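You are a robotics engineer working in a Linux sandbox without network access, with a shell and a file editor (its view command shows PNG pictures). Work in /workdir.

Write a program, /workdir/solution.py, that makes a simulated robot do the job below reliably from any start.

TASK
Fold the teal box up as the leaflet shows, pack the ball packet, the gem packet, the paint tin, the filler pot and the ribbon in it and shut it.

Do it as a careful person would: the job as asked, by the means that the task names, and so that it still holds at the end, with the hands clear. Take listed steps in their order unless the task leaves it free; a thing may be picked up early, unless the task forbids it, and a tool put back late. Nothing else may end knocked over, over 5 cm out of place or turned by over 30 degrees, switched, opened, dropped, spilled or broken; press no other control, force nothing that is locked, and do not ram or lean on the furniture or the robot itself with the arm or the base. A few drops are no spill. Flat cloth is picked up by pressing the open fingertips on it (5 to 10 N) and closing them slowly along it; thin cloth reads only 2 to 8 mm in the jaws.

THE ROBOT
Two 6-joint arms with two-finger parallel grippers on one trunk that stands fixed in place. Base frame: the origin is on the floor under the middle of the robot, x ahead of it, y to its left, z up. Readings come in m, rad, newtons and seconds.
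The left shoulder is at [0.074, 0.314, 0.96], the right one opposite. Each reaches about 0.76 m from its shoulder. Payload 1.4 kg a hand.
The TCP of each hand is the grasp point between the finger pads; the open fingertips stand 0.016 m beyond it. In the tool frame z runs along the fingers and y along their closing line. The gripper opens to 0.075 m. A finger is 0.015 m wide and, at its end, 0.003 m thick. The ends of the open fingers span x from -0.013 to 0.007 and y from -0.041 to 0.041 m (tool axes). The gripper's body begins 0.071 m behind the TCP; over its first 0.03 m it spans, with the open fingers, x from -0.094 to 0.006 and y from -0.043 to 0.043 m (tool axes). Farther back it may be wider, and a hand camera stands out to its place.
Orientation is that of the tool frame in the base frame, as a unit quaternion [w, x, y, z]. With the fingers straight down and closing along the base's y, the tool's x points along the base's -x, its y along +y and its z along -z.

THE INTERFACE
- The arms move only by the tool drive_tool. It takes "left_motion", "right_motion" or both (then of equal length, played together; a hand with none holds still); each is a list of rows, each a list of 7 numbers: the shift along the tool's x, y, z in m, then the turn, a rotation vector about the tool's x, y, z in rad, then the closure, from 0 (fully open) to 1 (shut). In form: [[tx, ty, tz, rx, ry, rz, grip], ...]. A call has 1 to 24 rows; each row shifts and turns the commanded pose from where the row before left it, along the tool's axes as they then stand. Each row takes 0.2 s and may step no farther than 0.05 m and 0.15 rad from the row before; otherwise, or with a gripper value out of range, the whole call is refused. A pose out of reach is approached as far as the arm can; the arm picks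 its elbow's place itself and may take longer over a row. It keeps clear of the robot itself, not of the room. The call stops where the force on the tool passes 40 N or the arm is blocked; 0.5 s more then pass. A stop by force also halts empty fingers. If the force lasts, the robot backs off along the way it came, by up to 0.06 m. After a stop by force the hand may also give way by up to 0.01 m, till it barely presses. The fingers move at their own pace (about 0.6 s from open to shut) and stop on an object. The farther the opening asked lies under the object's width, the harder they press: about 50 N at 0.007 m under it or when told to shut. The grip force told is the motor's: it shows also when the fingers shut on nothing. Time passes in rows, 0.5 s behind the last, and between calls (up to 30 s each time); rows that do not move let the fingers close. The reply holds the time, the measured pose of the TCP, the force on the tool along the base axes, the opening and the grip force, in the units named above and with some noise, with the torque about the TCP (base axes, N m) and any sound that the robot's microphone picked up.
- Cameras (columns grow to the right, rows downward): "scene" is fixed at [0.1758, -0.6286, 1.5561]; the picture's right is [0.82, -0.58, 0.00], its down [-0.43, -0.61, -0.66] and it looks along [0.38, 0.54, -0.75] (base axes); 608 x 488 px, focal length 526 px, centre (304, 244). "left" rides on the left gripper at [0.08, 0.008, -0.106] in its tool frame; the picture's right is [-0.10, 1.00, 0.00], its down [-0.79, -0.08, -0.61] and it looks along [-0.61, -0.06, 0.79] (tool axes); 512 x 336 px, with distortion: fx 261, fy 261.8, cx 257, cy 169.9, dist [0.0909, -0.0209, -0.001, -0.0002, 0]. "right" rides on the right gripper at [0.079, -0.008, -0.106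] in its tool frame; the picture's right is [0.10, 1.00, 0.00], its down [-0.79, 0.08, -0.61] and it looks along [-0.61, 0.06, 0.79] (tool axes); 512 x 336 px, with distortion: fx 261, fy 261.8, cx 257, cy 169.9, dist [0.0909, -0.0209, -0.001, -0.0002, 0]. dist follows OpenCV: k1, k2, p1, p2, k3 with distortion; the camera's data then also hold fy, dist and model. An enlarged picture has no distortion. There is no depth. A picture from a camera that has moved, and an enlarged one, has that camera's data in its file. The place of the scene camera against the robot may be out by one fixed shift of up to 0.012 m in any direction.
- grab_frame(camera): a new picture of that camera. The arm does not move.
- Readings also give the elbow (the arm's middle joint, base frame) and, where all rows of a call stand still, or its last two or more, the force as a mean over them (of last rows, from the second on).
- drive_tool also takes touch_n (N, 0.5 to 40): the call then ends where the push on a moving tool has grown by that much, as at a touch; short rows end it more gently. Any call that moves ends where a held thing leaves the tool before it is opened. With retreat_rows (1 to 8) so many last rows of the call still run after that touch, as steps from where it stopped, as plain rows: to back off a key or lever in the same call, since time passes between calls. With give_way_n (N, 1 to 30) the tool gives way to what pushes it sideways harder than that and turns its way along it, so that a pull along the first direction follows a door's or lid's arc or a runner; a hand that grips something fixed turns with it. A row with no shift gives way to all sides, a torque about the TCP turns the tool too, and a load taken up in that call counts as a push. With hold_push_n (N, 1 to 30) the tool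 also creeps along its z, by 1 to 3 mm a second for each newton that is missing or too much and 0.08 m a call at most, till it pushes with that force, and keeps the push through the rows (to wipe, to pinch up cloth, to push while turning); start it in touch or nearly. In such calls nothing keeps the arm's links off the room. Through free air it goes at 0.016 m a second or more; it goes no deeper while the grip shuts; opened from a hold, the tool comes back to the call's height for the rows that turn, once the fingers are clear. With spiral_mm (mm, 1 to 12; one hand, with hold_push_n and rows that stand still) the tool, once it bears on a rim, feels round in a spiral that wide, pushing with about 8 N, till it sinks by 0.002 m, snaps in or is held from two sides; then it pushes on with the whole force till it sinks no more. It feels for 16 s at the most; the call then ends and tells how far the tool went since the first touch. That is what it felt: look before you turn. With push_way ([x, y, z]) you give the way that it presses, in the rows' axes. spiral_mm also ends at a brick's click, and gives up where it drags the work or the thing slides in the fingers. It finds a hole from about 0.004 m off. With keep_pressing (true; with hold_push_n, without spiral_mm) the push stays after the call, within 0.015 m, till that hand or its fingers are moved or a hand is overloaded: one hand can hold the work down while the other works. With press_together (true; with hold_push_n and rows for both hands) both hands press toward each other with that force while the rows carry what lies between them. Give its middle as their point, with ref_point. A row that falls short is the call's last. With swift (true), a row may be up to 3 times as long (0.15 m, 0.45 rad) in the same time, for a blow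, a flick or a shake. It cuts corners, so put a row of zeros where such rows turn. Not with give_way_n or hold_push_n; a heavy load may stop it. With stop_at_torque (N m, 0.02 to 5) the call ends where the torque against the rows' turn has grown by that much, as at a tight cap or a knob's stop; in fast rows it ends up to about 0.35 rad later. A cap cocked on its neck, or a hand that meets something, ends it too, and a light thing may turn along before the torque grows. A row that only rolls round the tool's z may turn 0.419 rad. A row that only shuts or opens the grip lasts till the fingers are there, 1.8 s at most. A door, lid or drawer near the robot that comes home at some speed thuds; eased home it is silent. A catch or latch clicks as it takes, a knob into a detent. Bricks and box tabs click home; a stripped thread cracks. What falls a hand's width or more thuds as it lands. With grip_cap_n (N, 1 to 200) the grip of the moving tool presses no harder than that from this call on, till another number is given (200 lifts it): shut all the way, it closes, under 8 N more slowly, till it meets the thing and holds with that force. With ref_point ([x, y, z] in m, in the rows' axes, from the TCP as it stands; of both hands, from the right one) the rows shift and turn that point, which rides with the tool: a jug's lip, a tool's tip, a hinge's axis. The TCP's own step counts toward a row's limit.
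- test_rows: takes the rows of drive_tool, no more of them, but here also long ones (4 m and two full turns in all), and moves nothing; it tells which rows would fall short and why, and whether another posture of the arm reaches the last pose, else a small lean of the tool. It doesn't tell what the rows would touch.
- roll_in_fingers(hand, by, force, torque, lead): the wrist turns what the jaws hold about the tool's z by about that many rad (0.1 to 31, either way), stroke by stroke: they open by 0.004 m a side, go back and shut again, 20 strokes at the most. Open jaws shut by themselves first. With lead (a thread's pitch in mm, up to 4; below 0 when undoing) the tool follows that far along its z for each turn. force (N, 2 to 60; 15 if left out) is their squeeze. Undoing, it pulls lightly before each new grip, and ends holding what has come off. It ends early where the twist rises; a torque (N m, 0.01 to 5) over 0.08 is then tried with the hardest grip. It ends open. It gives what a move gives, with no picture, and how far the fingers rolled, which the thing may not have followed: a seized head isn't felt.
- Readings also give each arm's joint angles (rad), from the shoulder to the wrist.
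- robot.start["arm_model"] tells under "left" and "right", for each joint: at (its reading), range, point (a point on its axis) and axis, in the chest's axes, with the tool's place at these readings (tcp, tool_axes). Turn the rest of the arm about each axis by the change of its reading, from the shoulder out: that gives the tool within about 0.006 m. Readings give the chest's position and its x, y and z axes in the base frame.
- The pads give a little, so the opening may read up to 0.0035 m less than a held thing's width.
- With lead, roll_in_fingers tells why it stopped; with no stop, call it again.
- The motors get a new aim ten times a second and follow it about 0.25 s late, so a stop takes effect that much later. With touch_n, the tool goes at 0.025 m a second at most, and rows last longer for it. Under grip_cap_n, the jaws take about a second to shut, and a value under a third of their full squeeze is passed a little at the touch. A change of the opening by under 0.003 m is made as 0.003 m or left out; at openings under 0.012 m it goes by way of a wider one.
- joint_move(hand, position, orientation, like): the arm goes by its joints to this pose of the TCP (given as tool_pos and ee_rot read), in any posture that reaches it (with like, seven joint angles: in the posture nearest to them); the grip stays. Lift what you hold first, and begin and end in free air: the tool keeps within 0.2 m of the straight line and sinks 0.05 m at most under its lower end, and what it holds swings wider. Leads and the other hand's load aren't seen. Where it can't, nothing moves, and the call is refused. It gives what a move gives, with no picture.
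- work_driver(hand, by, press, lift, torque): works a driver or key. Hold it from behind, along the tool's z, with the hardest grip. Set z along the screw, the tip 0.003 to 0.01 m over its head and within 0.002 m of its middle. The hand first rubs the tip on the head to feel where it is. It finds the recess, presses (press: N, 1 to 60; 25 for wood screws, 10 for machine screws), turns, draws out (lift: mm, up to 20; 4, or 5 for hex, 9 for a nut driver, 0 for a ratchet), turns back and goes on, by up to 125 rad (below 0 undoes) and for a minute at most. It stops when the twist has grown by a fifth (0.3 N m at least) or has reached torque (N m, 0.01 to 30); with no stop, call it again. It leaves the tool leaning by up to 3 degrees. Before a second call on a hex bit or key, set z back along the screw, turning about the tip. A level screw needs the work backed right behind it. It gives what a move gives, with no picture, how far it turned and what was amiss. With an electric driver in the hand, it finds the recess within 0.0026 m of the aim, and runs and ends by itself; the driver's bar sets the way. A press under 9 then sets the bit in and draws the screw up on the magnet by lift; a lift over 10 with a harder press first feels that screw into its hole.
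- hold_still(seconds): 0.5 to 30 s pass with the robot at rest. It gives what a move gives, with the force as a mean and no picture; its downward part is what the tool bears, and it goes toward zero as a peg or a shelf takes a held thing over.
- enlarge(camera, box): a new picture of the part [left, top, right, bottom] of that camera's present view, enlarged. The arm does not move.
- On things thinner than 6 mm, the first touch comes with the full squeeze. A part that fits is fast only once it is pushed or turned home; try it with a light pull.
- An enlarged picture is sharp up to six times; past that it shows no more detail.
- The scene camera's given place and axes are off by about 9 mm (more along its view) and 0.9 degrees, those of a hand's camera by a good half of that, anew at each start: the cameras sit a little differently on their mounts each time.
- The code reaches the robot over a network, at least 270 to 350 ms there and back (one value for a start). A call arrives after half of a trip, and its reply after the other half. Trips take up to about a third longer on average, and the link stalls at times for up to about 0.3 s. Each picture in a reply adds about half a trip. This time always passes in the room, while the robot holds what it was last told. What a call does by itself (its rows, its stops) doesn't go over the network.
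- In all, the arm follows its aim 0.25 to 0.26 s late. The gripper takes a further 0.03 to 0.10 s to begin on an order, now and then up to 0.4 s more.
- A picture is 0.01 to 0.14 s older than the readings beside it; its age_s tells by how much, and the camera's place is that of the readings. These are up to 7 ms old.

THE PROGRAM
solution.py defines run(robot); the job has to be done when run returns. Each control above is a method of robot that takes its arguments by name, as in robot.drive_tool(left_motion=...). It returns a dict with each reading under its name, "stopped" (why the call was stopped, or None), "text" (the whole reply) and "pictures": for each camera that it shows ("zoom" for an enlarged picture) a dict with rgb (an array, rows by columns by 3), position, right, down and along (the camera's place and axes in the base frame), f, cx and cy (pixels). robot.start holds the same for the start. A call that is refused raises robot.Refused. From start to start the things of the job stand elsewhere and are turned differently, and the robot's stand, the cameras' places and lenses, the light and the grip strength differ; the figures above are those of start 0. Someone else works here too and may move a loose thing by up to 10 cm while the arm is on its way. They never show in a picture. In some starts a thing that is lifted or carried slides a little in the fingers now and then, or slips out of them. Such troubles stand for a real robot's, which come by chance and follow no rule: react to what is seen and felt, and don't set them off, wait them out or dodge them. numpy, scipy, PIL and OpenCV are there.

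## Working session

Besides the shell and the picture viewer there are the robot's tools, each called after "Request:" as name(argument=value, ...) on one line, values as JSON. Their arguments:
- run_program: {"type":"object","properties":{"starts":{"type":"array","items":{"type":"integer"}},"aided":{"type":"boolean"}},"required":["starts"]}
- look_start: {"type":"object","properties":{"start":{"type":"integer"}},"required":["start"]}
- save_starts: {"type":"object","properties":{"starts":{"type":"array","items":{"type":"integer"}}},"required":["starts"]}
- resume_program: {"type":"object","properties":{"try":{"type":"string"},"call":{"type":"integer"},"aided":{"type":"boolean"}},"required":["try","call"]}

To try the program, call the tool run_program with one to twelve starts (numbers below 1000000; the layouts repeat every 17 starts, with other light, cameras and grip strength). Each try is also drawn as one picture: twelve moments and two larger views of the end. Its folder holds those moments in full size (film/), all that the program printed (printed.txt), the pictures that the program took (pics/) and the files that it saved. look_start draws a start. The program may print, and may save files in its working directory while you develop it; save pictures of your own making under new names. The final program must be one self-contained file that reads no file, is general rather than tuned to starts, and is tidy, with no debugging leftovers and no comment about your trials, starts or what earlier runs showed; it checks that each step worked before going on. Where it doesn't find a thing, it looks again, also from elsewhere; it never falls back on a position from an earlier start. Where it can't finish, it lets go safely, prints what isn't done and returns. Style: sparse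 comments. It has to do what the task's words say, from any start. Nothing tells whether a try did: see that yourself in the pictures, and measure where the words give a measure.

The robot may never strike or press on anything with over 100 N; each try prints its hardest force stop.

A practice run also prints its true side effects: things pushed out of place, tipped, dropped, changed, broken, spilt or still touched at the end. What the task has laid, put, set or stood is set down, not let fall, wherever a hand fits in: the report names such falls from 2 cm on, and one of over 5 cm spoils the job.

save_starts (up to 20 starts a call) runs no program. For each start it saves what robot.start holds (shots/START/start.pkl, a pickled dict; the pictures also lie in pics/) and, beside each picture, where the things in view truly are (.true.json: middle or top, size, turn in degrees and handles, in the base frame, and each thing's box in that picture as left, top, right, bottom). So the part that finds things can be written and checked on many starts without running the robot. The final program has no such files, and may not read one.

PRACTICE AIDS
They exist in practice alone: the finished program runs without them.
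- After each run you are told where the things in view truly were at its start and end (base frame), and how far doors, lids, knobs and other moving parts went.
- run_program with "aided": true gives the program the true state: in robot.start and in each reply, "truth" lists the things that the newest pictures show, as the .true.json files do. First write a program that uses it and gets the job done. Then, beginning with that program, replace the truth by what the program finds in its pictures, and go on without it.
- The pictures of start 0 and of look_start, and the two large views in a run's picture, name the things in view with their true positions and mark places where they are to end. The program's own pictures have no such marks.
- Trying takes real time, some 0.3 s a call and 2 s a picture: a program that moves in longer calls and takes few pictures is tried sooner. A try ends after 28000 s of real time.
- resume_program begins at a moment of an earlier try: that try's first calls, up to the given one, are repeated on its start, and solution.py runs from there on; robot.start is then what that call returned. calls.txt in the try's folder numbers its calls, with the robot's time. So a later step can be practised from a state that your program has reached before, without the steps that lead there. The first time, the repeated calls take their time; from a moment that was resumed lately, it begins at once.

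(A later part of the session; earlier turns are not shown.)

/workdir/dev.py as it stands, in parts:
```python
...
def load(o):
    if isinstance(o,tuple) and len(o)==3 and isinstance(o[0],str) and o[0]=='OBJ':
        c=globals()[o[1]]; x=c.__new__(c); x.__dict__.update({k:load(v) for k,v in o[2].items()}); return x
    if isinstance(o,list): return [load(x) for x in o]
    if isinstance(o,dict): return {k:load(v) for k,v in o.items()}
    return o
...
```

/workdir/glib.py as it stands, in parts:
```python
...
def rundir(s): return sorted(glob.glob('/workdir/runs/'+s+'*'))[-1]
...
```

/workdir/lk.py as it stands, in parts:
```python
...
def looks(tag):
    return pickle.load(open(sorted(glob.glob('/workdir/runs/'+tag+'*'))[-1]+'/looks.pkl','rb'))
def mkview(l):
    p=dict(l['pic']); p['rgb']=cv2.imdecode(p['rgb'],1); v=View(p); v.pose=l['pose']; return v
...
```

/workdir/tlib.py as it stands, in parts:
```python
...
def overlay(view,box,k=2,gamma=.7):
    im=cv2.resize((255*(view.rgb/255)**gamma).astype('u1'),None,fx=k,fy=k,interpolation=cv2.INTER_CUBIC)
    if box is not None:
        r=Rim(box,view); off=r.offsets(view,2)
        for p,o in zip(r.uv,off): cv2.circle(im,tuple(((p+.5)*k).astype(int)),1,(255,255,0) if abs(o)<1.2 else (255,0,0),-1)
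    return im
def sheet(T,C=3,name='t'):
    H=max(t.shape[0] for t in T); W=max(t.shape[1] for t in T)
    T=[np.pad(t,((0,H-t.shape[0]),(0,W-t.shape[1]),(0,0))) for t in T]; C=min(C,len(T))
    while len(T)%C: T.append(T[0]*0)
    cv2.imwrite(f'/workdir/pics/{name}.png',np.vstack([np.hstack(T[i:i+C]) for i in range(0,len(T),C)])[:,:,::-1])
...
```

```bash
cd /workdir && cat o.py | head -60; cat /tmp/bx.py; ls; ls runs 2>/dev/null | tail -5
```

```text
import sys,glob,re
"""o.py RUN [from step] : compact log"""
for run in sorted(glob.glob('/workdir/runs/'+sys.argv[1]+'*')):
    k=int(sys.argv[2]) if len(sys.argv)>2 else 0; on=k==0; left=0; print('####',run[14:])
    for l in open(run+'/out.txt'):
        l=l.rstrip(); m=re.match(r'== (\d+)',l)
        if m: on=int(m[1])>=k
        if not on or l.startswith(' cal'): continue
        if 'left the tool' in l: left+=1; continue
        l=re.sub(r' \(the readings are.*|; the commanded.*|approached as far as the arm can','',l).replace('stopped in ','').replace('the force on the tool passed its limit','FORCE')
        l=re.sub(r'T\(\S+ \S+ \S+\) (?=e)','',l).replace(' look ',' ')
        print(l[:170]+(' ~%d'%left if left else '')); left=0
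"""bx.py RUN a b hand name: per call: box pose, crease, opening"""
import sys,glob,pickle,numpy as np
np.set_printoptions(suppress=True,precision=0,linewidth=200)
run=sorted(glob.glob('/workdir/runs/'+sys.argv[1]+'*'))[-1]; a,b=int(sys.argv[2]),int(sys.argv[3]); h=sys.argv[4]; names=sys.argv[5:]
for n,name,kw,r in pickle.load(open(run+'/calls.pkl','rb')):
    if a<=n<=b and h+'_tool_pos' in r:
        t={x['name']:x for x in r.get('truth',[])}; B=t.get('teal box'); m=kw.get(h+'_motion')
        print(n,name[:4],'%2d'%len(m) if m else '  ','cap%d'%kw['grip_cap_n'] if kw.get('grip_cap_n',200)<200 else '','g%.0f'%(75*(1-m[-1][6])) if m else '',np.array(r[h+'_tool_pos'])*1e3,'w%.1f %.0fN'%(r[h+'_gripper_width']*1e3,r[h+'_gripper_force']),np.array(r[h+'_ft_force']),(np.array(B['centre'])*1e3,round(B['yaw']%360-180),B['tilt']) if B else '',[t['teal box '+k]['now'] if 'teal box '+k in t else None for k in names],'STOP' if r.get('stopped') else '')
__pycache__
calls.py
cl.sh
dev.py
glib.py
lk.py
mk.py
o.py
o.sh
old
pics
runs
sheet.py
shots
solution.py
src
start0
sub.py
tlib.py
075_start30
075_start32
075_start34
075_start43
075_start48
```

```bash
cd /workdir && python3 /tmp/bx.py 075_start34 672 712 left "right back ear" back | cut -c1-170; grep -n "#69\|#70" runs/075_start34/out.txt | head -20 | cut -c1-200
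```

```text
672 driv  1  g70 [629. 215. 806.] w70.0 0N [ 2. -0.  0.] (array([420., -16., 741.]), 1, 0) [None, None] 
673 driv  4  g70 [641. 212. 780.] w70.0 0N [-7.  1.  0.] (array([420., -16., 741.]), 1, 0) [None, None] 
674 driv  1  g70 [642. 211. 780.] w70.0 0N [-5.  0.  1.] (array([420., -16., 741.]), 1, 0) [None, None] 
675 driv  3 cap9 g0 [640. 212. 776.] w46.2 11N [-2.  1. -1.] (array([420., -16., 741.]), 1, 0) [None, None] 
676 hold      [640. 212. 776.] w46.2 11N [-2.  0.  0.] (array([420., -16., 741.]), 1, 0) [None, None] 
677 driv  5 cap9 g0 [639. 211. 849.] w46.2 11N [-10.   2.  -1.] (array([420., -16., 741.]), 1, 0) [None, None] 
678 driv 21 cap9 g0 [397. -72. 838.] w46.2 10N [-1.  1. -1.] (array([420., -16., 741.]), 1, 0) [87.2, None] 
680 driv  1 cap9 g0 [394. -76. 840.] w46.2 11N [ 3. -2. -0.] (array([420., -16., 741.]), 1, 0) [87.2, None] 
681 driv  4 cap9 g0 [395. -78. 805.] w46.2 11N [ 1. -1.  1.] (array([420., -16., 741.]), 1, 0) [86.3, None] 
682 driv  1 cap9 g0 [394. -78. 800.] w46.2 11N [-6.  5.  0.] (array([420., -16., 741.]), 1, 0) [85.8, None] 
683 driv  1 cap9 g0 [396. -79. 799.] w46.2 12N [ 2. -2.  0.] (array([420., -16., 741.]), 1, 0) [84.6, None] 
684 driv  4 cap9 g0 [396. -80. 782.] w46.2 11N [-0.  0.  1.] (array([420., -16., 741.]), 1, 0) [83.7, None] 
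685 driv  2 cap9 g0 [396. -80. 774.] w46.2 11N [0. 0. 2.] (array([420., -16., 741.]), 1, 0) [83.7, None] 
686 driv  1 cap9 g0 [396. -80. 774.] w46.2 11N [-0.  1.  3.] (array([420., -16., 741.]), 1, 0) [83.6, None] 
687 driv  3 cap9 g56 [395. -79. 771.] w56.0 0N [-1.  1.  1.] (array([420., -16., 741.]), 1, 0) [83.6, None] 
688 driv  4 cap9 g56 [393. -78. 792.] w56.0 0N [ 5. -4. -2.] (array([420., -16., 741.]), 1, 0) [83.6, None] 
689 driv  2  g56 [393. -77. 828.] w56.0 0N [-3.  4. -1.] (array([420., -16., 741.]), 1, 0) [83.6, None] 
690 driv 19  g75 [395. -84. 878.] w75.0 0N [-4.  5. -2.] (array([420., -16., 741.]), 1, 0) [83.6, None] 
693 driv 24  g75 [348. -96. 846.] w75.0 0N [ 2. -1.  0.] (array([420., -16., 741.]), 1, 0) [83.6, None] 
694 driv  5  g75 [ 354. -109.  844.] w75.0 0N [ 1. -1. -1.] (array([420., -16., 741.]), 1, 0) [83.6, None] 
696 driv 11  g75 [372. -86. 848.] w75.0 0N [ 0. -2. -0.] (array([420., -16., 741.]), 1, 0) [83.6, None] 
698 driv  4  g70 [387. -89. 801.] w70.0 0N [-2.  3.  0.] (array([420., -16., 741.]), 1, 0) [83.6, None] 
699 driv  1  g70 [390. -92. 801.] w70.0 0N [ 0. -2.  1.] (array([420., -16., 741.]), 1, 0) [83.6, None] 
700 driv  1  g70 [388. -89. 798.] w70.0 0N [-6.  5. -0.] (array([420., -16., 741.]), 1, 0) [83.6, None] 
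701 driv  3  g70 [399. -94. 775.] w70.0 0N [-3.  2.  1.] (array([420., -16., 741.]), 1, 0) [83.6, None] 
702 driv  1  g70 [399. -94. 774.] w70.0 0N [ 1. -2.  1.] (array([420., -16., 741.]), 1, 0) [83.6, None] 
703 driv  3 cap9 g0 [398. -93. 770.] w50.1 10N [ 1. -3.  1.] (array([430., -12., 741.]), -5, 0) [81.8, None] 
704 hold      [398. -93. 770.] w50.1 10N [ 1. -2.  2.] (array([430., -12., 741.]), -5, 0) [81.8, None] 
705 driv  5 cap9 g0 [394. -87. 829.] w50.1 10N [ 5. -6. -3.] (array([430., -11., 799.]), -8, 2) [83.8, None] 
706 driv 17 cap9 g0 [389. -73. 836.] w50.1 11N [-6.  4. -2.] (array([480., -25., 797.]), -54, 5) [57.2, None] 
708 driv  9 cap9 g0 [413.  41. 884.] w49.8 9N [-2.  1. -2.] (array([492., 143., 793.]), -14, 30) [14.9, None] 
710 driv 12 cap9 g0 [365.  20. 886.] w49.8 8N [ 2. -2. -0.] (array([358., 150., 787.]), 33, 35) [11.6, None] 
712 driv 24 cap9 g0 [468.  26. 891.] w49.8 9N [-4.  3. -2.] (array([587.,  75., 792.]), -48, 30) [7.8, None] 
74:  #692 filler pot 0.98 seat [-19. -63.] true in box (-19 -65 12) yaw -41 tilt 0
75:  #695 filler pot 0.86 seat [-12. -60.] true in box (-19 -65 12) yaw -41 tilt 0
76:  #697 filler pot 0.97 seat [-13. -59.] true in box (-19 -65 12) yaw -41 tilt 0
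77: look #707 l n25 0.21 BAD T(0.481 -0.019 -51 tilt5) e(29 -75 83.5 z0.1) nbe 88/54
78: look #709 l n54 0.28 BAD T(0.492 0.143 -14 tilt30) e(-51 -154 7.2 z-0.4) back 1/-3 nbe 88/15
```

```bash
cd /workdir && for s in 20 21 22 23 24 30 43 48; do python3 o.py 075_start$s | grep -E "####|Trouble|broken| ! |true in box|^== (10|9)|Not done|folded" | cut -c1-150 | awk '!/true in box/{print; next} {a[$2]++; if (a[$2]==1 || 1) l[$2]=$0; n[$2]++} END{for(k in l) print "   last:", n[k], l[k]}'; done
```

```text
#### 075_start20
  ! #379 row 8 (left hand): the arm was blocked
Trouble with the inner wall: row 8 (left hand): the arm was blocked
  ! #402 heard: click, click
== 9 packing #601 t=1308
== 10 shutting the lid #762 t=1633
   last: 2   #750 ball packet 1.00 seat [36. 28.] true in box (36 29 12) yaw 0 tilt 0
   last: 2   #762 ribbon 0.81 seat [ 26. -21.] true in box (25 -20 11) yaw 77 tilt 0
   last: 2   #759 filler pot 1.00 seat [-22. -51.] true in box (-22 -50 12) yaw 79 tilt 0
   last: 2   #753 gem packet 0.96 seat [-43.  -4.] true in box (-43 -3 11) yaw 0 tilt 0
   last: 2   #756 paint tin 0.98 seat [-29.  40.] true in box (-29 44 12) yaw 77 tilt 0
#### 075_start21
  ! #328 heard: click, click
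== 9 packing #536 t=1176
== 10 shutting the lid #680 t=1475
   last: 2   #668 ball packet 1.00 seat [32. 27.] true in box (34 27 12) yaw 0 tilt 0
   last: 2   #680 ribbon 0.97 seat [ 27. -28.] true in box (27 -27 11) yaw 71 tilt 0
   last: 2   #677 filler pot 1.00 seat [-29. -52.] true in box (-29 -52 12) yaw 42 tilt 0
   last: 2   #671 gem packet 0.86 seat [-43.  -5.] true in box (-43 -3 11) yaw 0 tilt 0
   last: 2   #674 paint tin 1.00 seat [-36.  38.] true in box (-36 39 12) yaw 56 tilt 0
#### 075_start22
  ! #329 heard: click, click
== 9 packing #536 t=1133
== 10 shutting the lid #676 t=1432
   last: 2   #664 ball packet 1.00 seat [35. 27.] true in box (35 26 12) yaw 0 tilt 0
   last: 2   #676 ribbon 1.00 seat [ 24. -29.] true in box (25 -28 11) yaw 80 tilt 0
   last: 2   #673 filler pot 1.00 seat [-24. -50.] true in box (-23 -51 12) yaw -69 tilt 0
   last: 2   #667 gem packet 0.95 seat [-42.  -2.] true in box (-43 -3 11) yaw 0 tilt 0
   last: 2   #670 paint tin 0.79 seat [-30.  42.] true in box (-31 46 12) yaw -54 tilt 0
#### 075_start23
  ! #319 heard: click, click ~2
== 9 packing #536 t=1140
== 10 shutting the lid #679 t=1432
   last: 2   #667 ball packet 1.00 seat [36. 28.] true in box (35 28 12) yaw 0 tilt 0
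   last: 2   #679 ribbon 0.90 seat [ 27. -25.] true in box (26 -23 11) yaw -15 tilt 0
   last: 2   #676 filler pot 1.00 seat [-23. -56.] true in box (-23 -56 12) yaw -14 tilt 0
   last: 2   #670 gem packet 0.97 seat [-42.  -1.] true in box (-42 -1 11) yaw 0 tilt 0
   last: 2   #673 paint tin 0.94 seat [-30.  45.] true in box (-30 45 12) yaw -15 tilt 0
#### 075_start24
  ! #335 heard: click, click
== 9 packing #569 t=1230
== 10 shutting the lid #711 t=1532
Trouble with shutting the lid: the box has been moved
   last: 2   #695 ball packet 0.99 seat [36. 28.] true in box (37 28 12) yaw -1 tilt 0
   last: 2   #711 ribbon 1.00 seat [ 28. -27.] true in box (30 -28 11) yaw 10 tilt 0
   last: 2   #708 filler pot 1.00 seat [-24. -55.] true in box (-23 -56 12) yaw -21 tilt 0
   last: 2   #698 gem packet 0.89 seat [-40.  -4.] true in box (-39 -4 11) yaw 0 tilt 0
   last: 2   #705 paint tin 0.92 seat [-31.  38.] true in box (-30 40 12) yaw -6 tilt 0
#### 075_start30
A pinch is broken off: the card isn't in the fingers
  ! #102 row 12 (right hand): FORCE at 40 N
A pinch is broken off: row 12 (right hand): FORCE at 40 N
A pinch is broken off: the card isn't in the fingers
  ! #420 heard: click, click
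A pinch is broken off: the card isn't in the fingers
== 9 packing #646 t=1367
== 10 shutting the lid #792 t=1667
   last: 2   #780 ball packet 1.00 seat [34. 27.] true in box (34 27 12) yaw 0 tilt 0
   last: 2   #792 ribbon 0.88 seat [ 26. -25.] true in box (26 -23 11) yaw -18 tilt 0
   last: 2   #789 filler pot 1.00 seat [-23. -57.] true in box (-23 -57 12) yaw -15 tilt 0
   last: 2   #783 gem packet 0.83 seat [-43.  -5.] true in box (-42 -5 11) yaw 0 tilt 0
   last: 2   #786 paint tin 1.00 seat [-34.  36.] true in box (-34 35 12) yaw -2 tilt 0
#### 075_start43
  ! #346 heard: click, click
  ! #348 left hand out of reach, : row 1 (row 1: the arm can't take that pose from this posture; short by 0.0 m and 0.052 rad)
== 9 packing #561 t=1191
== 10 shutting the lid #709 t=1480
   last: 2   #697 ball packet 1.00 seat [26. 19.] true in box (24 20 12) yaw -14 tilt 0
   last: 2   #709 ribbon 1.00 seat [ 30. -37.] true in box (29 -38 11) yaw 30 tilt 0
   last: 2   #706 filler pot 1.00 seat [-28. -55.] true in box (-28 -57 12) yaw 28 tilt 0
   last: 2   #700 gem packet 0.93 seat [-30.  -7.] true in box (-32 -3 21) yaw -2 tilt 28
   last: 2   #703 paint tin 0.92 seat [-39.  42.] true in box (-42 44 12) yaw 28 tilt 0
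#### 075_start48
A pinch is broken off: the card isn't in the fingers
  ! #114 row 2 (right hand): FORCE at 40 N
A pinch is broken off: row 2 (right hand): FORCE at 40 N
  ! #354 heard: click, click ~1
  ! #423 row 7 (right hand): the arm was blocked
A pinch is broken off: row 7 (right hand): the arm was blocked
== 9 packing #581 t=1182
== 10 shutting the lid #727 t=1476
   last: 2   #715 ball packet 0.98 seat [38. 28.] true in box (37 29 12) yaw -1 tilt 0
   last: 2   #727 ribbon 0.92 seat [ 26. -26.] true in box (25 -23 11) yaw -45 tilt 0
   last: 2   #724 filler pot 0.99 seat [-22. -54.] true in box (-22 -54 12) yaw -29 tilt 0
   last: 2   #718 gem packet 0.83 seat [-42.  -2.] true in box (-43 -2 11) yaw 0 tilt 0
   last: 2   #721 paint tin 0.93 seat [-30.  41.] true in box (-30 40 12) yaw -45 tilt 0
```

```bash
cd /workdir && cat > /tmp/op.py <<'E'
import glob,pickle,sys,numpy as np
for run in sorted(glob.glob('/workdir/runs/'+sys.argv[1]+'*')):
    o=[]
    C=pickle.load(open(run+'/calls.pkl','rb'))
    for (n,name,kw,r),(n2,name2,kw2,r2) in zip(C,C[1:]):
        if name=='drive_tool' and kw.get('grip_cap_n')==9 and name2=='hold_still': o.append('%.1f'%(r2['left_gripper_width']*1e3))
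    print(run[-11:],o)
E
python3 /tmp/op.py 075; python3 /tmp/op.py 074
```

```text
075_start17 ['39.2', '33.5', '44.3', '46.4', '46.8', '43.2']
075_start20 ['38.8', '33.3', '44.1', '46.9', '43.0']
075_start21 ['39.3', '33.5', '44.1', '47.0', '42.8']
075_start22 ['38.9', '33.3', '44.4', '47.0', '43.2']
075_start23 ['39.0', '33.2', '44.0', '46.8', '43.2']
075_start24 ['39.2', '33.3', '44.0', '47.4', '42.9']
075_start27 ['39.3', '33.2', '44.4', '46.9', '43.2']
075_start30 ['39.3', '33.4', '44.1', '46.8', '43.3']
075_start32 []
075_start34 ['0.0', '38.9', '33.3', '44.2', '46.2', '50.1', '43.1', '43.1', '43.1', '43.1', '43.1', '43.1', '43.1', '42.8', '42.8']
075_start43 ['57.0', '33.7', '44.0', '46.6', '43.3']
075_start48 ['39.1', '33.3', '43.9', '47.1', '43.0']
074_start17 []
074_start18 ['38.9', '33.3', '44.0', '46.7', '43.2']
074_start19 ['39.2', '33.4', '43.8', '46.6', '42.9']
074_start20 ['39.2', '33.3', '44.1', '46.9', '0.0', '43.0']
074_start22 ['38.9', '33.1', '44.1', '47.0', '0.0', '43.2']
074_start23 ['39.2', '33.4', '44.2', '46.8', '43.0']
074_start25 ['39.1', '33.2', '44.1', '46.8', '43.0']
074_start26 ['57.1', '33.7', '33.3', '44.2', '0.0', '46.5', '42.9']
074_start28 ['39.2', '33.3', '44.4', '47.0', '43.3']
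074_start29 ['38.9', '33.1', '44.3', '46.8', '42.8']
074_start31 ['39.2', '33.2', '44.0', '46.8', '43.2']
074_start33 ['39.1', '33.4', '44.2', '47.1', '43.2']
```

```bash
cd /workdir && cat lk.py glib.py dev.py mk.py sub.py | cut -c1-220; ls runs/075_start34 runs/075_start34/pics | head -20
```

```text
"""lk.py run n1,n2,.. [k] [cols] : overlays of logged looks (refit with current code if env R=1)"""
import sys,os
exec(open('/workdir/tlib.py').read())
def looks(tag):
    return pickle.load(open(sorted(glob.glob('/workdir/runs/'+tag+'*'))[-1]+'/looks.pkl','rb'))
def mkview(l):
    p=dict(l['pic']); p['rgb']=cv2.imdecode(p['rgb'],1); v=View(p); v.pose=l['pose']; return v
if __name__=='__main__':
    L=looks(sys.argv[1]); ns=list(map(int,sys.argv[2].split(','))); k=float(sys.argv[3]) if len(sys.argv)>3 else 1.5; T=[]
    for l in L:
        if l['n'] in ns:
            v=mkview(l); b=Box(*l['fit'][:2])
            if os.environ.get('R'):
                f=find_box(Box(*l['box']),v,l['unsure'],*l['a'],**l['kw']); b=f.box; print(l['n'],f.count,round(f.share,2),f.good,{c:(round(b.fold[c]),f.shows(c)) for c in l['unsure'] or ()})
            im=overlay(v,None if os.environ.get('N') else b,k); cv2.putText(im,str(l['n']),(20,30),0,.8,(255,255,255),2); T.append(im)
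    sheet(T,int(sys.argv[4]) if len(sys.argv)>4 else 2)
exec(open('/workdir/lk.py').read().split("if __"+"name__")[0])
src=open('/workdir/dev.py').read(); exec(src[src.index('def load'):src.index('class Spy')])
def picture(p):
    d=json.load(open(p[:-4]+'.json')); d['rgb']=cv2.imread(p)[:,:,::-1]; return d
def rundir(s): return sorted(glob.glob('/workdir/runs/'+s+'*'))[-1]
def job(s,k): 
    J=load(pickle.load(open(rundir(s)+'/state%d.pkl'%k,'rb'))[2]); J.left,J.right=J.hands; return J


# ---- dev harness
import pickle, io, contextlib, traceback, base64, zlib, time, sys
np.set_printoptions(suppress=True, linewidth=200, precision=1)
TN={'right side':'near','left side':'far','right front ear':'near front ear','left front ear':'far front ear','right back ear':'near back ear','left back ear':'far back ear','front wall':'front','wall top':'top','inner w
def short(n): return ''.join(w[0] for w in n.split()) if ' ' in n else n
def dump(o):
    if isinstance(o,(Hand,Chain,Box,Ground,Rig)) or type(o).__name__ in('Item',): return ('OBJ',type(o).__name__,{k:dump(v) for k,v in o.__dict__.items() if k not in('robot','left','right')})
    if isinstance(o,list): return [dump(x) for x in o]
    if isinstance(o,dict): return {k:dump(v) for k,v in o.items()}
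    return o
def load(o):
    if isinstance(o,tuple) and len(o)==3 and isinstance(o[0],str) and o[0]=='OBJ':
        c=globals()[o[1]]; x=c.__new__(c); x.__dict__.update({k:load(v) for k,v in o[2].items()}); return x
    if isinstance(o,list): return [load(x) for x in o]
    if isinstance(o,dict): return {k:load(v) for k,v in o.items()}
    return o
class Spy:
    def __init__(s,robot,n=0): s.r=robot; s.start=robot.start; s.Refused=robot.Refused; s.n=n; s.T={}; s.now={}; s.calls=[]; s.pic=None; s.t=0; s.upd(robot.start)
    def upd(s,r):
        if 'truth' in r: s.now={t['name']:t for t in r['truth']}; s.T.update(s.now)
        s.t=r.get('t',s.t)
    def folds(s): return {TN[k[9:]]:t['now'] for k,t in s.now.items() if k[9:] in TN}
    def __getattr__(s,name):
        def call(**kw):
            assert s.t<LIMIT,'time limit'; s.n+=1; r=getattr(s.r,name)(**kw); s.upd(r)
            if r.get('pictures'): s.pic=r['pictures']
            odd=[l for l in r.get('text','').split('\n') if l.startswith(('stopped','heard')) or 'out of reach' in l]
            if odd: print('  ! #%d'%s.n,' | '.join(odd).replace('; the commanded pose is now the measured one','')[:220])
            s.calls.append((s.n,name,kw,{k:v for k,v in r.items() if k not in('pictures','text')}))
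            return r
        return call
def state(spy,box=None):
    b=spy.T.get('teal box'); out=''
    if b:
        out='T(%.3f %.3f %.0f%s)'%(*b['centre'][:2],b['yaw']%360-180,' tilt%d'%b['tilt'] if b['tilt'] else '')
        if box: out+=' e(%.0f %.0f %.1f z%.1f)'%((box.spot[0]-b['centre'][0])*1e3,(box.spot[1]-b['centre'][1])*1e3,box.spot[2]/RAD-(b['yaw']%360-180),(box.pose[2,3]-TABLE-CARD/2)*1e3)
    F=spy.folds()
    for n in CREASES:
        t=F.get(n); m=box.fold[n] if box else None
        if box is None:
            if t is not None and abs(t)>3: out+=' %s %.0f'%(short(n),t)
        elif (t is not None and abs(t-m)>3) or n in state.watch: out+=' %s %.0f/%s'%(short(n),m,'%.0f'%t if t is not None else '?')
    return out
state.watch=()
LOOKS=[]; _find=find_box
def find_box(box,view,unsure=None,*a,**kw):
    t0=time.process_time(); fit=_find(box,view,unsure,*a,**kw); spy=JOB.robot; state.watch=tuple(unsure or ())
    cam=list(spy.pic)[0]; ok=fit.good and all(fit.shows(c) for c in unsure or ())
    if VERBOSE>1 or not ok or unsure: print(' look #%d %s n%d %.2f%s'%(spy.n,cam[0],fit.count,fit.share,'' if ok else ' BAD' if not fit.good else ' UNSHOWN'),state(spy,fit.box))
    pic=dict(spy.pic[cam]); pic['rgb']=cv2.imencode('.png',np.asarray(pic['rgb'],'u1'))[1]
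    LOOKS.append(dict(n=spy.n,cam=cam,pic=pic,pose=view.pose,box=(box.pose,box.fold),unsure=unsure,a=a,kw=kw,fit=(fit.box.pose,fit.box.fold,fit.count,fit.share,ok),truth=dict(spy.now),T=dict(spy.T)))
    return fit
def say(*a):
    print('  #%d'%JOB.robot.n,*[round(x,4) if isinstance(x,float) else x for x in a],re.sub(r' (front 90|near 89|far 89|nfe 90|ffe 90|near 90|far 90)','',state(JOB.robot)))
_cal=Hand.calibrate
def cal(self,s,spot,lee):
    r=_cal(self,s,spot,lee)
    if len(s)>4: print(' cal',self.name,len(s),'miss',r[1]*1e3,'dq',self.errors[:6]/RAD,'base',self.errors[6:9]*1e3,'cam',self.errors[9:12]*1e3)
    return r
Hand.calibrate=cal
def traced(cls,*names):
    for n in names:
        def f(self,*a,_f=getattr(cls,n),_n=n,**k):
            r=_f(self,*a,**k); say(_n); return r
        setattr(cls,n,f)
traced(Builder,'lock_tabs'); traced(Closer,'prop')
def rel(spy,name):
    b=spy.T.get('teal box'); t=spy.now.get(name)
    if not b or not t: return ''
    p=rot(-Z*(b['yaw']-180)*RAD)@(np.array(t['centre'])-b['centre'])
    return 'true in box (%.0f %.0f %.0f) yaw %.0f tilt %d'%(*p*1e3,(t['yaw']-b['yaw']+90)%180-90,t['tilt'])
_spot=Packer.spot_item; ITEMLOOKS=[]
def spot_item(self,item,view,near,span):
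    ok=_spot(self,item,view,near,span); spy=self.robot; t=spy.now.get(item.name)
    if not ok: print('  #%d no %s (span %.2f)'%(spy.n,item.name,span)) if span<.1 or item.pose is not None else 0
    elif item.name in self.seats: print('  #%d %s %.2f seat'%(spy.n,item.name,item.score),(self.seats[item.name][:2,3]*1e3).round(),rel(spy,item.name))
    elif span<.1 or t and np.linalg.norm(item.pose[:2,3]-t['centre'][:2])>.03: print('  #%d %s %.2f z%.0f'%(spy.n,item.name,item.score,item.pose[2,3]*1e3-740),((item.pose[:2,3]-t['centre'][:2])*1e3).round() if t else ite
    return ok
Packer.spot_item=spot_item
LIMIT=3000
VERBOSE=1; RESUME=[]; UNTIL=99; HOOK=None
def run(robot):
    global JOB
    with open('out.txt','w') as o, contextlib.redirect_stdout(o):
        try:
            if RESUME:
                C=[pickle.loads(zlib.decompress(base64.b64decode(r))) for r in RESUME]; C=[(n,k,load(d)) for n,k,d in C]
                n,k,JOB=min(C,key=lambda c:sum(np.linalg.norm(h.read[:3,3]-robot.start[h.name+'_tool_pos']) for h in c[2].hands)); JOB.robot=Spy(robot,n); JOB.left,JOB.right=JOB.hands; JOB.__dict__.setdefault('rivals',[]
            else: k=0; JOB=Job(Spy(robot))
            spy=JOB.robot; steps=JOB.steps()
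            if HOOK: HOOK(JOB)
            for i in range(k,min(UNTIL,len(steps))):
                print('==',i,steps[i][0],'#%d t=%.0f'%(spy.n,spy.t)); ok=JOB.attempt(*steps[i])
                if i==0: print('edge',JOB.ground.edge,np.round(JOB.flat_spot(),3).tolist(),np.round(JOB.tray_spot(),3).tolist())
                if not ok: print('GAVE UP'); break
                pickle.dump((spy.n,i+1,dump(JOB)),open('state%d.pkl'%(i+1),'wb'))
            else:
                if UNTIL>len(steps): JOB.withdraw()
            print('== end #%d t=%.0f'%(spy.n,spy.t),state(spy))
        except Exception: traceback.print_exc(file=o)
        pickle.dump(LOOKS,open('looks.pkl','wb')); pickle.dump(JOB.robot.calls,open('calls.pkl','wb'))
#!/usr/bin/env python3
"""mk.py [-r run state] [-u until] [-v level] [extra.py]: dev build; mk.py final: plain build"""
import sys,glob,base64,zlib,pickle,py_compile
a=sys.argv[1:]; s=''.join(open(f).read() for f in sorted(glob.glob('/workdir/src/*.py')))
if a!=['final']:
    s+=open('/workdir/dev.py').read()
    while a:
        k=a.pop(0)
        if k=='-r':
            pre=a.pop(0); st=a.pop(0)
            for run in sorted(glob.glob('/workdir/runs/'+pre+'*')):
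                if not glob.glob(run+'/state%s.pkl'%st): continue
                b=open(run+'/state%s.pkl'%st,'rb').read()
                s+='RESUME.append(%r)\n'%base64.b64encode(zlib.compress(b)).decode(); print('resume',run,'call',pickle.loads(b)[0])
        elif k=='-u': s+='UNTIL=%s\n'%a.pop(0)
        elif k=='-v': s+='VERBOSE=%s\n'%a.pop(0)
        else: s+=open(k).read()
open('/workdir/solution.py','w').write(s); py_compile.compile('/workdir/solution.py',doraise=True)
def sub(f,a,b):
    f='/workdir/'+(f if '.' in f else [x for x in __import__('glob').glob('src/'+f+'_*',root_dir='/workdir')][0])
    s=open(f).read(); assert s.count(a)>=1,(f,a); open(f,'w').write(s.replace(a,b))
runs/075_start34:
calls.pkl
calls.txt
film
film.png
looks.pkl
out.txt
pics
printed.txt
solution.py
state1.pkl
state2.pkl
state3.pkl
state4.pkl
state5.pkl
state6.pkl
state7.pkl
state8.pkl
state9.pkl
```

```bash
cd /workdir && cat src/c_see.py
```

```text
class View:
    """A picture freed of its lens's distortion; read is where the camera was read to be, pose where it is."""

    def __init__(self, picture):
        u, _, vt = np.linalg.svd(np.column_stack([picture["right"], picture["down"], picture["along"]]))
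        self.read = self.pose = frame(u @ vt, picture["position"])
        self.f = np.array([picture["f"], picture.get("fy", picture["f"])])
        self.centre = np.array([picture["cx"], picture["cy"]]) - 0.5
        K = np.array([[self.f[0], 0, self.centre[0]], [0, self.f[1], self.centre[1]], [0, 0, 1]])
        rgb = np.asarray(picture["rgb"], np.float32)
        self.size = np.array(rgb.shape[1::-1])
        maps = cv2.initUndistortRectifyMap(K, np.array(picture.get("dist", np.zeros(5)), float), None, K,
                                           rgb.shape[1::-1], cv2.CV_32FC1)
        self.valid = cv2.erode(cv2.remap(np.ones(rgb.shape[:2], np.float32), *maps, cv2.INTER_NEAREST),
                               np.ones((5, 5)), borderValue=0)
        self.rgb = cv2.GaussianBlur(cv2.remap(rgb, *maps, cv2.INTER_CUBIC).clip(0, 255), (0, 0), 0.6)
        self.teal = tealness(self.rgb)

    def odds(self):
        """At half size: 1 where card shows, -1 on wood, a little below 0 where anything else may hide the card."""
        card = np.float32(self.teal > 0.18)
        odds = np.where(colours(self.rgb)["wood"], -1, -0.3) * (1 - cv2.dilate(card, np.ones((5, 5))))
        odds = (odds + card) * self.valid
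        return cv2.resize(odds, None, fx=0.5, fy=0.5, interpolation=cv2.INTER_AREA)

    def shape(self, box):
        """Where the box would show, at half size."""
        mask = np.zeros(self.odds.shape, np.uint8)
        for T, corners in zip(box.frames.values(), HULLS):
            uv = self.project(apply(T, corners))
            uv = uv[uv[:, 0] != -1e3]
            if len(uv):
                cv2.fillConvexPoly(mask, cv2.convexHull(np.int32(8 * uv - 4)), 1, shift=4)
        return mask

    def agreement(self, box):
        return self.odds[self.shape(box) > 0].sum()

    def hide(self, parts):
        """Leaves out the grey things that lie within these convex hulls."""
        within = np.zeros_like(self.valid)
        for points in parts:
            cv2.fillConvexPoly(within, cv2.convexHull(np.int32(self.project(points))), 1)
        grey = np.float32((self.teal < 0.15) & ~colours(self.rgb)["wood"]) * cv2.dilate(within, np.ones((7, 7)))
        self.valid *= 1 - cv2.dilate(cv2.erode(grey, np.ones((4, 4))), np.ones((9, 9)))

    @property
    def eye(self):
        return self.pose[:3, 3]

    def project(self, points):
        c = apply(inv(self.pose), points)
        return np.where(c[..., 2:] > 0.02, c[..., :2] / np.maximum(c[..., 2:], 0.02) * self.f + self.centre, -1e3)

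    def rays(self, uv):
        n = (uv - self.centre) / self.f
        return np.concatenate([n, np.ones_like(n[..., :1])], -1) @ self.pose[:3, :3].T

    def holds(self, uv):
        return sample(self.valid, uv) > 0.99

    def gradient(self, points, normal):
        """How a shift of each point moves its picture along the normal (px per m)."""
        c = apply(inv(self.pose), points)
        n = normal * self.f
        return np.c_[n, -(n * c[:, :2]).sum(1) / c[:, 2]] / c[:, 2:] @ self.pose[:3, :3].T


def sample(image, uv):
    if uv.size == 0:
        return np.zeros(uv.shape[:-1] + image.shape[2:], np.float32)
    grid = uv.astype(np.float32).reshape(len(uv), -1, 2)
    return cv2.remap(image, grid, None, cv2.INTER_LINEAR).reshape(uv.shape[:-1] + image.shape[2:])


def tealness(rgb):
    """About 0.3 or more on the card, near 0 on grey, below 0 on wood."""
    r, g, b = np.moveaxis(rgb, -1, 0)
    return (np.minimum(g, b + 0.25 * g) - r) / (g + 12)


def colours(rgb):
    r, g, b = np.moveaxis(rgb / (rgb.max(-1, keepdims=True) + 5), -1, 0)
    magenta, warm = np.minimum(r, b) - g > 0.04, (r > 0.9 * g) & (g - b > 0.13)
    yellow = warm & (2 * g - r - b > 0.22)
    return {"purple": magenta & (b > r), "pink": magenta & (b <= r), "yellow": yellow, "wood": warm & ~yellow,
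            "white": ~magenta & (np.ptp([r, g, b], axis=0) < 0.18)}


class Rim:
    """The points of the card's edges where a view should pass from teal to something else."""

    def __init__(self, box, view, panels=NAMES, width=1.0):
        chosen = np.isin(RIM_PANEL, [NAMES.index(n) for n in panels])
        panel = RIM_PANEL[chosen]
        F = np.array(list(box.frames.values()))[panel]
        at = np.einsum("nij,nj->ni", F[:, :3, :3], RIM_AT[chosen]) + F[:, :3, 3]
        uv = view.project(at)
        along = view.project(at + 0.001 * np.einsum("nij,nj->ni", F[:, :3, :3], RIM_WAY[chosen])) - uv
        length = np.linalg.norm(along, axis=1)
        keep = view.holds(uv) & (length > 0.1)
        panel, at, uv = panel[keep], at[keep], uv[keep]
        normal = along[keep, ::-1] * [1, -1] / length[keep, None]
        steps = np.array([-2.5 * width, -0.3, 0.3, 1.8 * width])
        steps = np.r_[steps, -steps[[3, 0]]]
        depth, teal = box.hit(view.eye, view.rays(uv + normal * steps[:, None, None]).reshape(-1, 3))
        depth, teal = depth.reshape(6, -1), teal.reshape(6, -1)
        bare = depth[1:3].min(0) > (at - view.eye) @ view.pose[:3, 2] - 0.005
        falls = teal[0] & teal[1] & ~teal[2] & ~teal[3]
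        rises = teal[5] & teal[2] & ~teal[1] & ~teal[4]
        keep = bare & (falls | rises)
        self.panel, self.at, self.uv = panel[keep], at[keep], uv[keep]
        self.normal = (normal * np.where(falls, 1, -1)[:, None])[keep]

    def score(self, view):
        inner, outer = (sample(view.teal, self.uv + k * self.normal) for k in (-2.5, 1.3))
        return np.where(np.abs(inner) < 0.1, -0.02, np.clip(inner.clip(None, 0.45) - outer, 0, 0.3) - 0.12).sum()

    def offsets(self, view, reach):
        """How far along its normal each point's nearest edge lies; nan where there is none."""
        steps = np.arange(-reach - 3, reach + 3.1, 0.5)
        uv = self.uv[:, None] + self.normal[:, None] * steps[:, None]
        rgb = sample(view.rgb, uv)
        green, teal = rgb[..., 1] - rgb[..., 0], tealness(rgb)
        drop = green[:, 3:-7] - green[:, 7:-3]
        before, peak, after = drop[:, :-2], drop[:, 1:-1], drop[:, 2:]
        inner, outer = teal[:, 2:-10], np.minimum(teal[:, 9:-3], teal[:, 11:-1])
        good = (peak >= before) & (peak > after) & (peak > 3) & (inner > 0.16) & (outer < 0.65 * inner - 0.02)
        good &= view.holds(uv[:, 6:-6])
        place = steps[6:-6] + 0.25 * (before - after) / np.minimum(before - 2 * peak + after, -1e-3)
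        place = np.where(good, place, np.inf)
        best = place[np.arange(len(place)), np.abs(place).argmin(1)]
        return np.where(np.isfinite(best), best, np.nan)


LYING = np.array([0.03, 0.03, 0.002, 0.008, 0.008, 0.2])
LOOSE = np.array([0.05, 0.05, 0.05, 0.2, 0.2, 0.2])


class Fit:
    """The box fitted to the edges in a view; slack tells how many degrees each crease may be off."""

    def __init__(self, box, view, slack=None, play=LYING, reaches=(12, 8, 5, 3, 2, 2), panels=NAMES):
        spread = np.r_[play, [(slack or {}).get(n, 1.0) * RAD for n in CREASES]]
        total = np.zeros(len(spread))
        self.box, self.count, self.share, self.merit = box, 0, 0.0, -np.inf
        for reach in reaches:
            rim = Rim(box, view, panels)
            off = rim.offsets(view, reach)
            found = np.isfinite(off)
            if found.sum() < 20:
                return
            at, g, off = rim.at[found], view.gradient(rim.at[found], rim.normal[found]), off[found]
            hinges = [(apply(box.frames[n], PANELS[n][1]), box.frames[n][:3, :3] @ PANELS[n][2]) for n in CREASES]
            swing = np.column_stack([np.cross(at - point, g) @ axis for point, axis in hinges])
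            J = np.c_[g, np.cross(at - box.pose[:3, 3], g), swing * SWINGS[rim.panel[found]]]
            scale, step = max(0.5, reach / 4), np.zeros(len(spread))
            for _ in range(5):
                weight = 0.3 / scale ** 2 / (1 + ((off - J @ step) / scale) ** 2) ** 2
                info = J.T @ (J * weight[:, None]) + np.diag(spread ** -2)
                step = np.linalg.solve(info, J.T @ (weight * off) - total / spread ** 2)
            total += step
            pose = frame(rot(step[3:6]) @ box.pose[:3, :3], box.pose[:3, 3] + step[:3])
            box = Box(pose, {n: box.fold[n] + turn / RAD for n, turn in zip(CREASES, step[6:])})
        met = np.zeros(len(found), bool)
        met[found] = np.abs(off - J @ step) < 1.2
        shown = met | (np.abs(sample(view.teal, rim.uv - 2.5 * rim.normal)) > 0.1)
        self.box, self.count, self.share = box, met.sum(), met.sum() / shown.sum()
        self.merit = self.count * self.share + 0.02 * view.agreement(box)
        self.covariance = np.linalg.inv(info)
        self.doubt = np.sqrt(np.diag(self.covariance))
        self.panel, self.met = rim.panel[shown], met[shown]

    @property
    def good(self):
        return self.count > (40 if self.share > 0.85 else 60) and self.share > 0.6 and self.doubt[:2].max() < 0.003

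    def shows(self, crease):
        """Whether the edges that swing on this crease are where the fit has them, and settle its angle."""
        met = self.met[SWINGS[self.panel, CREASES.index(crease)]]
        return met.sum() >= 6 and met.mean() > 0.5 and self.doubt[6 + CREASES.index(crease)] < 3 * RAD


def swung(box, view, unsure):
    """The box with these creases at the angles in their ranges that suit the view best: by its shape, and by its edges."""
    def folded(angles):
        return box.folded(dict(zip(unsure, angles)))

    search = differential_evolution(lambda angles: -view.agreement(folded(angles)), list(unsure.values()),
                                    maxiter=5 * len(unsure), popsize=12, tol=0, seed=0, polish=False)
    shaped = edged = folded(search.x)
    for i, (crease, (low, high)) in enumerate(unsure.items()):
        panels = [n for n in NAMES if crease in lineage(n) and not set(list(unsure)[i + 1:]) & set(lineage(n))]
        boxes = [edged.folded({crease: angle}) for angle in np.arange(low, high + 1, 1.5)]
        shapes = 0.01 * np.array([view.agreement(b) for b in boxes])
        edged = max(((shape + Rim(b, view, panels).score(view), b) for shape, b in zip(shapes, boxes)
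                     if shape > shapes.max() - 3), key=lambda option: option[0])[1]
    return shaped, edged


def guesses(box, view, span, turn, count=5):
    """Poses on the table near the box's own at which its outline suits the view."""
    step = max(0.006, span / 14)
    zoom = view.f[0] / np.linalg.norm(view.eye - box.pose[:3, 3])
    rim = Rim(box, view, width=5 * zoom / 500)
    if len(rim.at) < 20:
        return []
    pick = np.linspace(0, len(rim.at) - 1, 120).astype(int)
    at, across = rim.at[pick], view.rays(rim.normal[pick] + view.centre) - view.pose[:3, 2]
    across *= 0.8 * step / np.linalg.norm(across, axis=1)[:, None]
    teal = cv2.GaussianBlur((view.teal.clip(0.05, 0.3) - 0.05) * view.valid, (0, 0), 0.5 * step * zoom)
    shifts = np.array([(x, y, 0) for x in np.arange(-span, span + 1e-6, step) for y in np.arange(-span, span + 1e-6, step)])
    scored = []
    for yaw in np.arange(-turn, turn + 1e-6, step / 0.2):
        T = about(box.pose[:3, 3], Z * yaw)
        inner, outer = (view.project(apply(T, at + k * across) + shifts[:, None]) for k in (-1, 1))
        score = ((sample(teal, inner) - sample(teal, outer)) * view.holds(outer)).sum(1)
        scored += [(score[i], frame(None, shifts[i]) @ T @ box.pose) for i in np.argsort(-score)[:3]]
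    poses = []
    for _, pose in sorted(scored, key=lambda s: -s[0]):
        if all(gap(pose, p)[0] > 2.5 * step or gap(pose, p)[1] > 12 * step for p in poses):
            poses.append(pose)
    return poses[:count]


def find_box(box, view, unsure=None, play=LYING, span=0.13, turn=0.6, reaches=(12, 8, 5, 3, 2, 2)):
    """Fits the box near where it was, else farther off; unsure gives the range of creases that have moved."""
    unsure = unsure or {}
    settled = [n for n in NAMES if not set(lineage(n)) & set(unsure)]
    slack = {n: 2 for n in CREASES if abs(box.fold[n]) > 5} | dict.fromkeys(unsure, 8)

    def attempt(pose):
        fit = Fit(box.moved(pose), view, slack, play, reaches, settled)
        if not unsure:
            return fit
        found = swung(fit.box if fit.count > 30 else box.moved(pose), view, unsure)
        return max((Fit(b.moved(lying(*b.spot)), view, slack, play, (6, 4, 3, 2, 2)) for b in found), key=lambda f: f.merit)

    fits = [attempt(box.pose)]
    for reach, swing in ((0.03, 0.15), (span, turn)):
        if fits[0].good and fits[0].share > 0.7:
            break
        fits += [attempt(pose) for pose in guesses(box, view, reach, swing, 3)]
        fits.sort(key=lambda f: -f.merit)
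    return fits[0]
```

```bash
cd /workdir && cat > /tmp/ih.py <<'E'
exec(open('/workdir/glib.py').read())
T=[]
for tag,ns in (('075_start34',None),):
    C={n:r for n,name,kw,r in pickle.load(open(rundir(tag)+'/calls.pkl','rb'))}
    for l in looks(tag):
        if l['cam']=='left' and 590<l['n']<690 and .03<C[l['n']-1]['left_gripper_width']<.06:
            v=mkview(l); im=overlay(v,None,1.3); cv2.putText(im,str(l['n']),(20,30),0,.8,(255,255,255),2); T.append(im)
sheet(T[:4],2)
E
python3 /tmp/ih.py; cat tlib.py | cut -c1-200
```

```text
import pickle,sys,glob,time,json
for f in sorted(glob.glob('/workdir/src/*.py')): exec(open(f).read())
np.set_printoptions(suppress=True,linewidth=200,precision=1)
def overlay(view,box,k=2,gamma=.7):
    im=cv2.resize((255*(view.rgb/255)**gamma).astype('u1'),None,fx=k,fy=k,interpolation=cv2.INTER_CUBIC)
    if box is not None:
        r=Rim(box,view); off=r.offsets(view,2)
        for p,o in zip(r.uv,off): cv2.circle(im,tuple(((p+.5)*k).astype(int)),1,(255,255,0) if abs(o)<1.2 else (255,0,0),-1)
    return im
def sheet(T,C=3,name='t'):
    H=max(t.shape[0] for t in T); W=max(t.shape[1] for t in T)
    T=[np.pad(t,((0,H-t.shape[0]),(0,W-t.shape[1]),(0,0))) for t in T]; C=min(C,len(T))
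    while len(T)%C: T.append(T[0]*0)
    cv2.imwrite(f'/workdir/pics/{name}.png',np.vstack([np.hstack(T[i:i+C]) for i in range(0,len(T),C)])[:,:,::-1])
def shot_truth(s):
    T={}
    for f in glob.glob(f'/workdir/shots/{s}/pics/*.true.json'):
        d=json.load(open(f))
        for t in (d if isinstance(d,list) else d['things']): T[t['name']]=t
    return T
```

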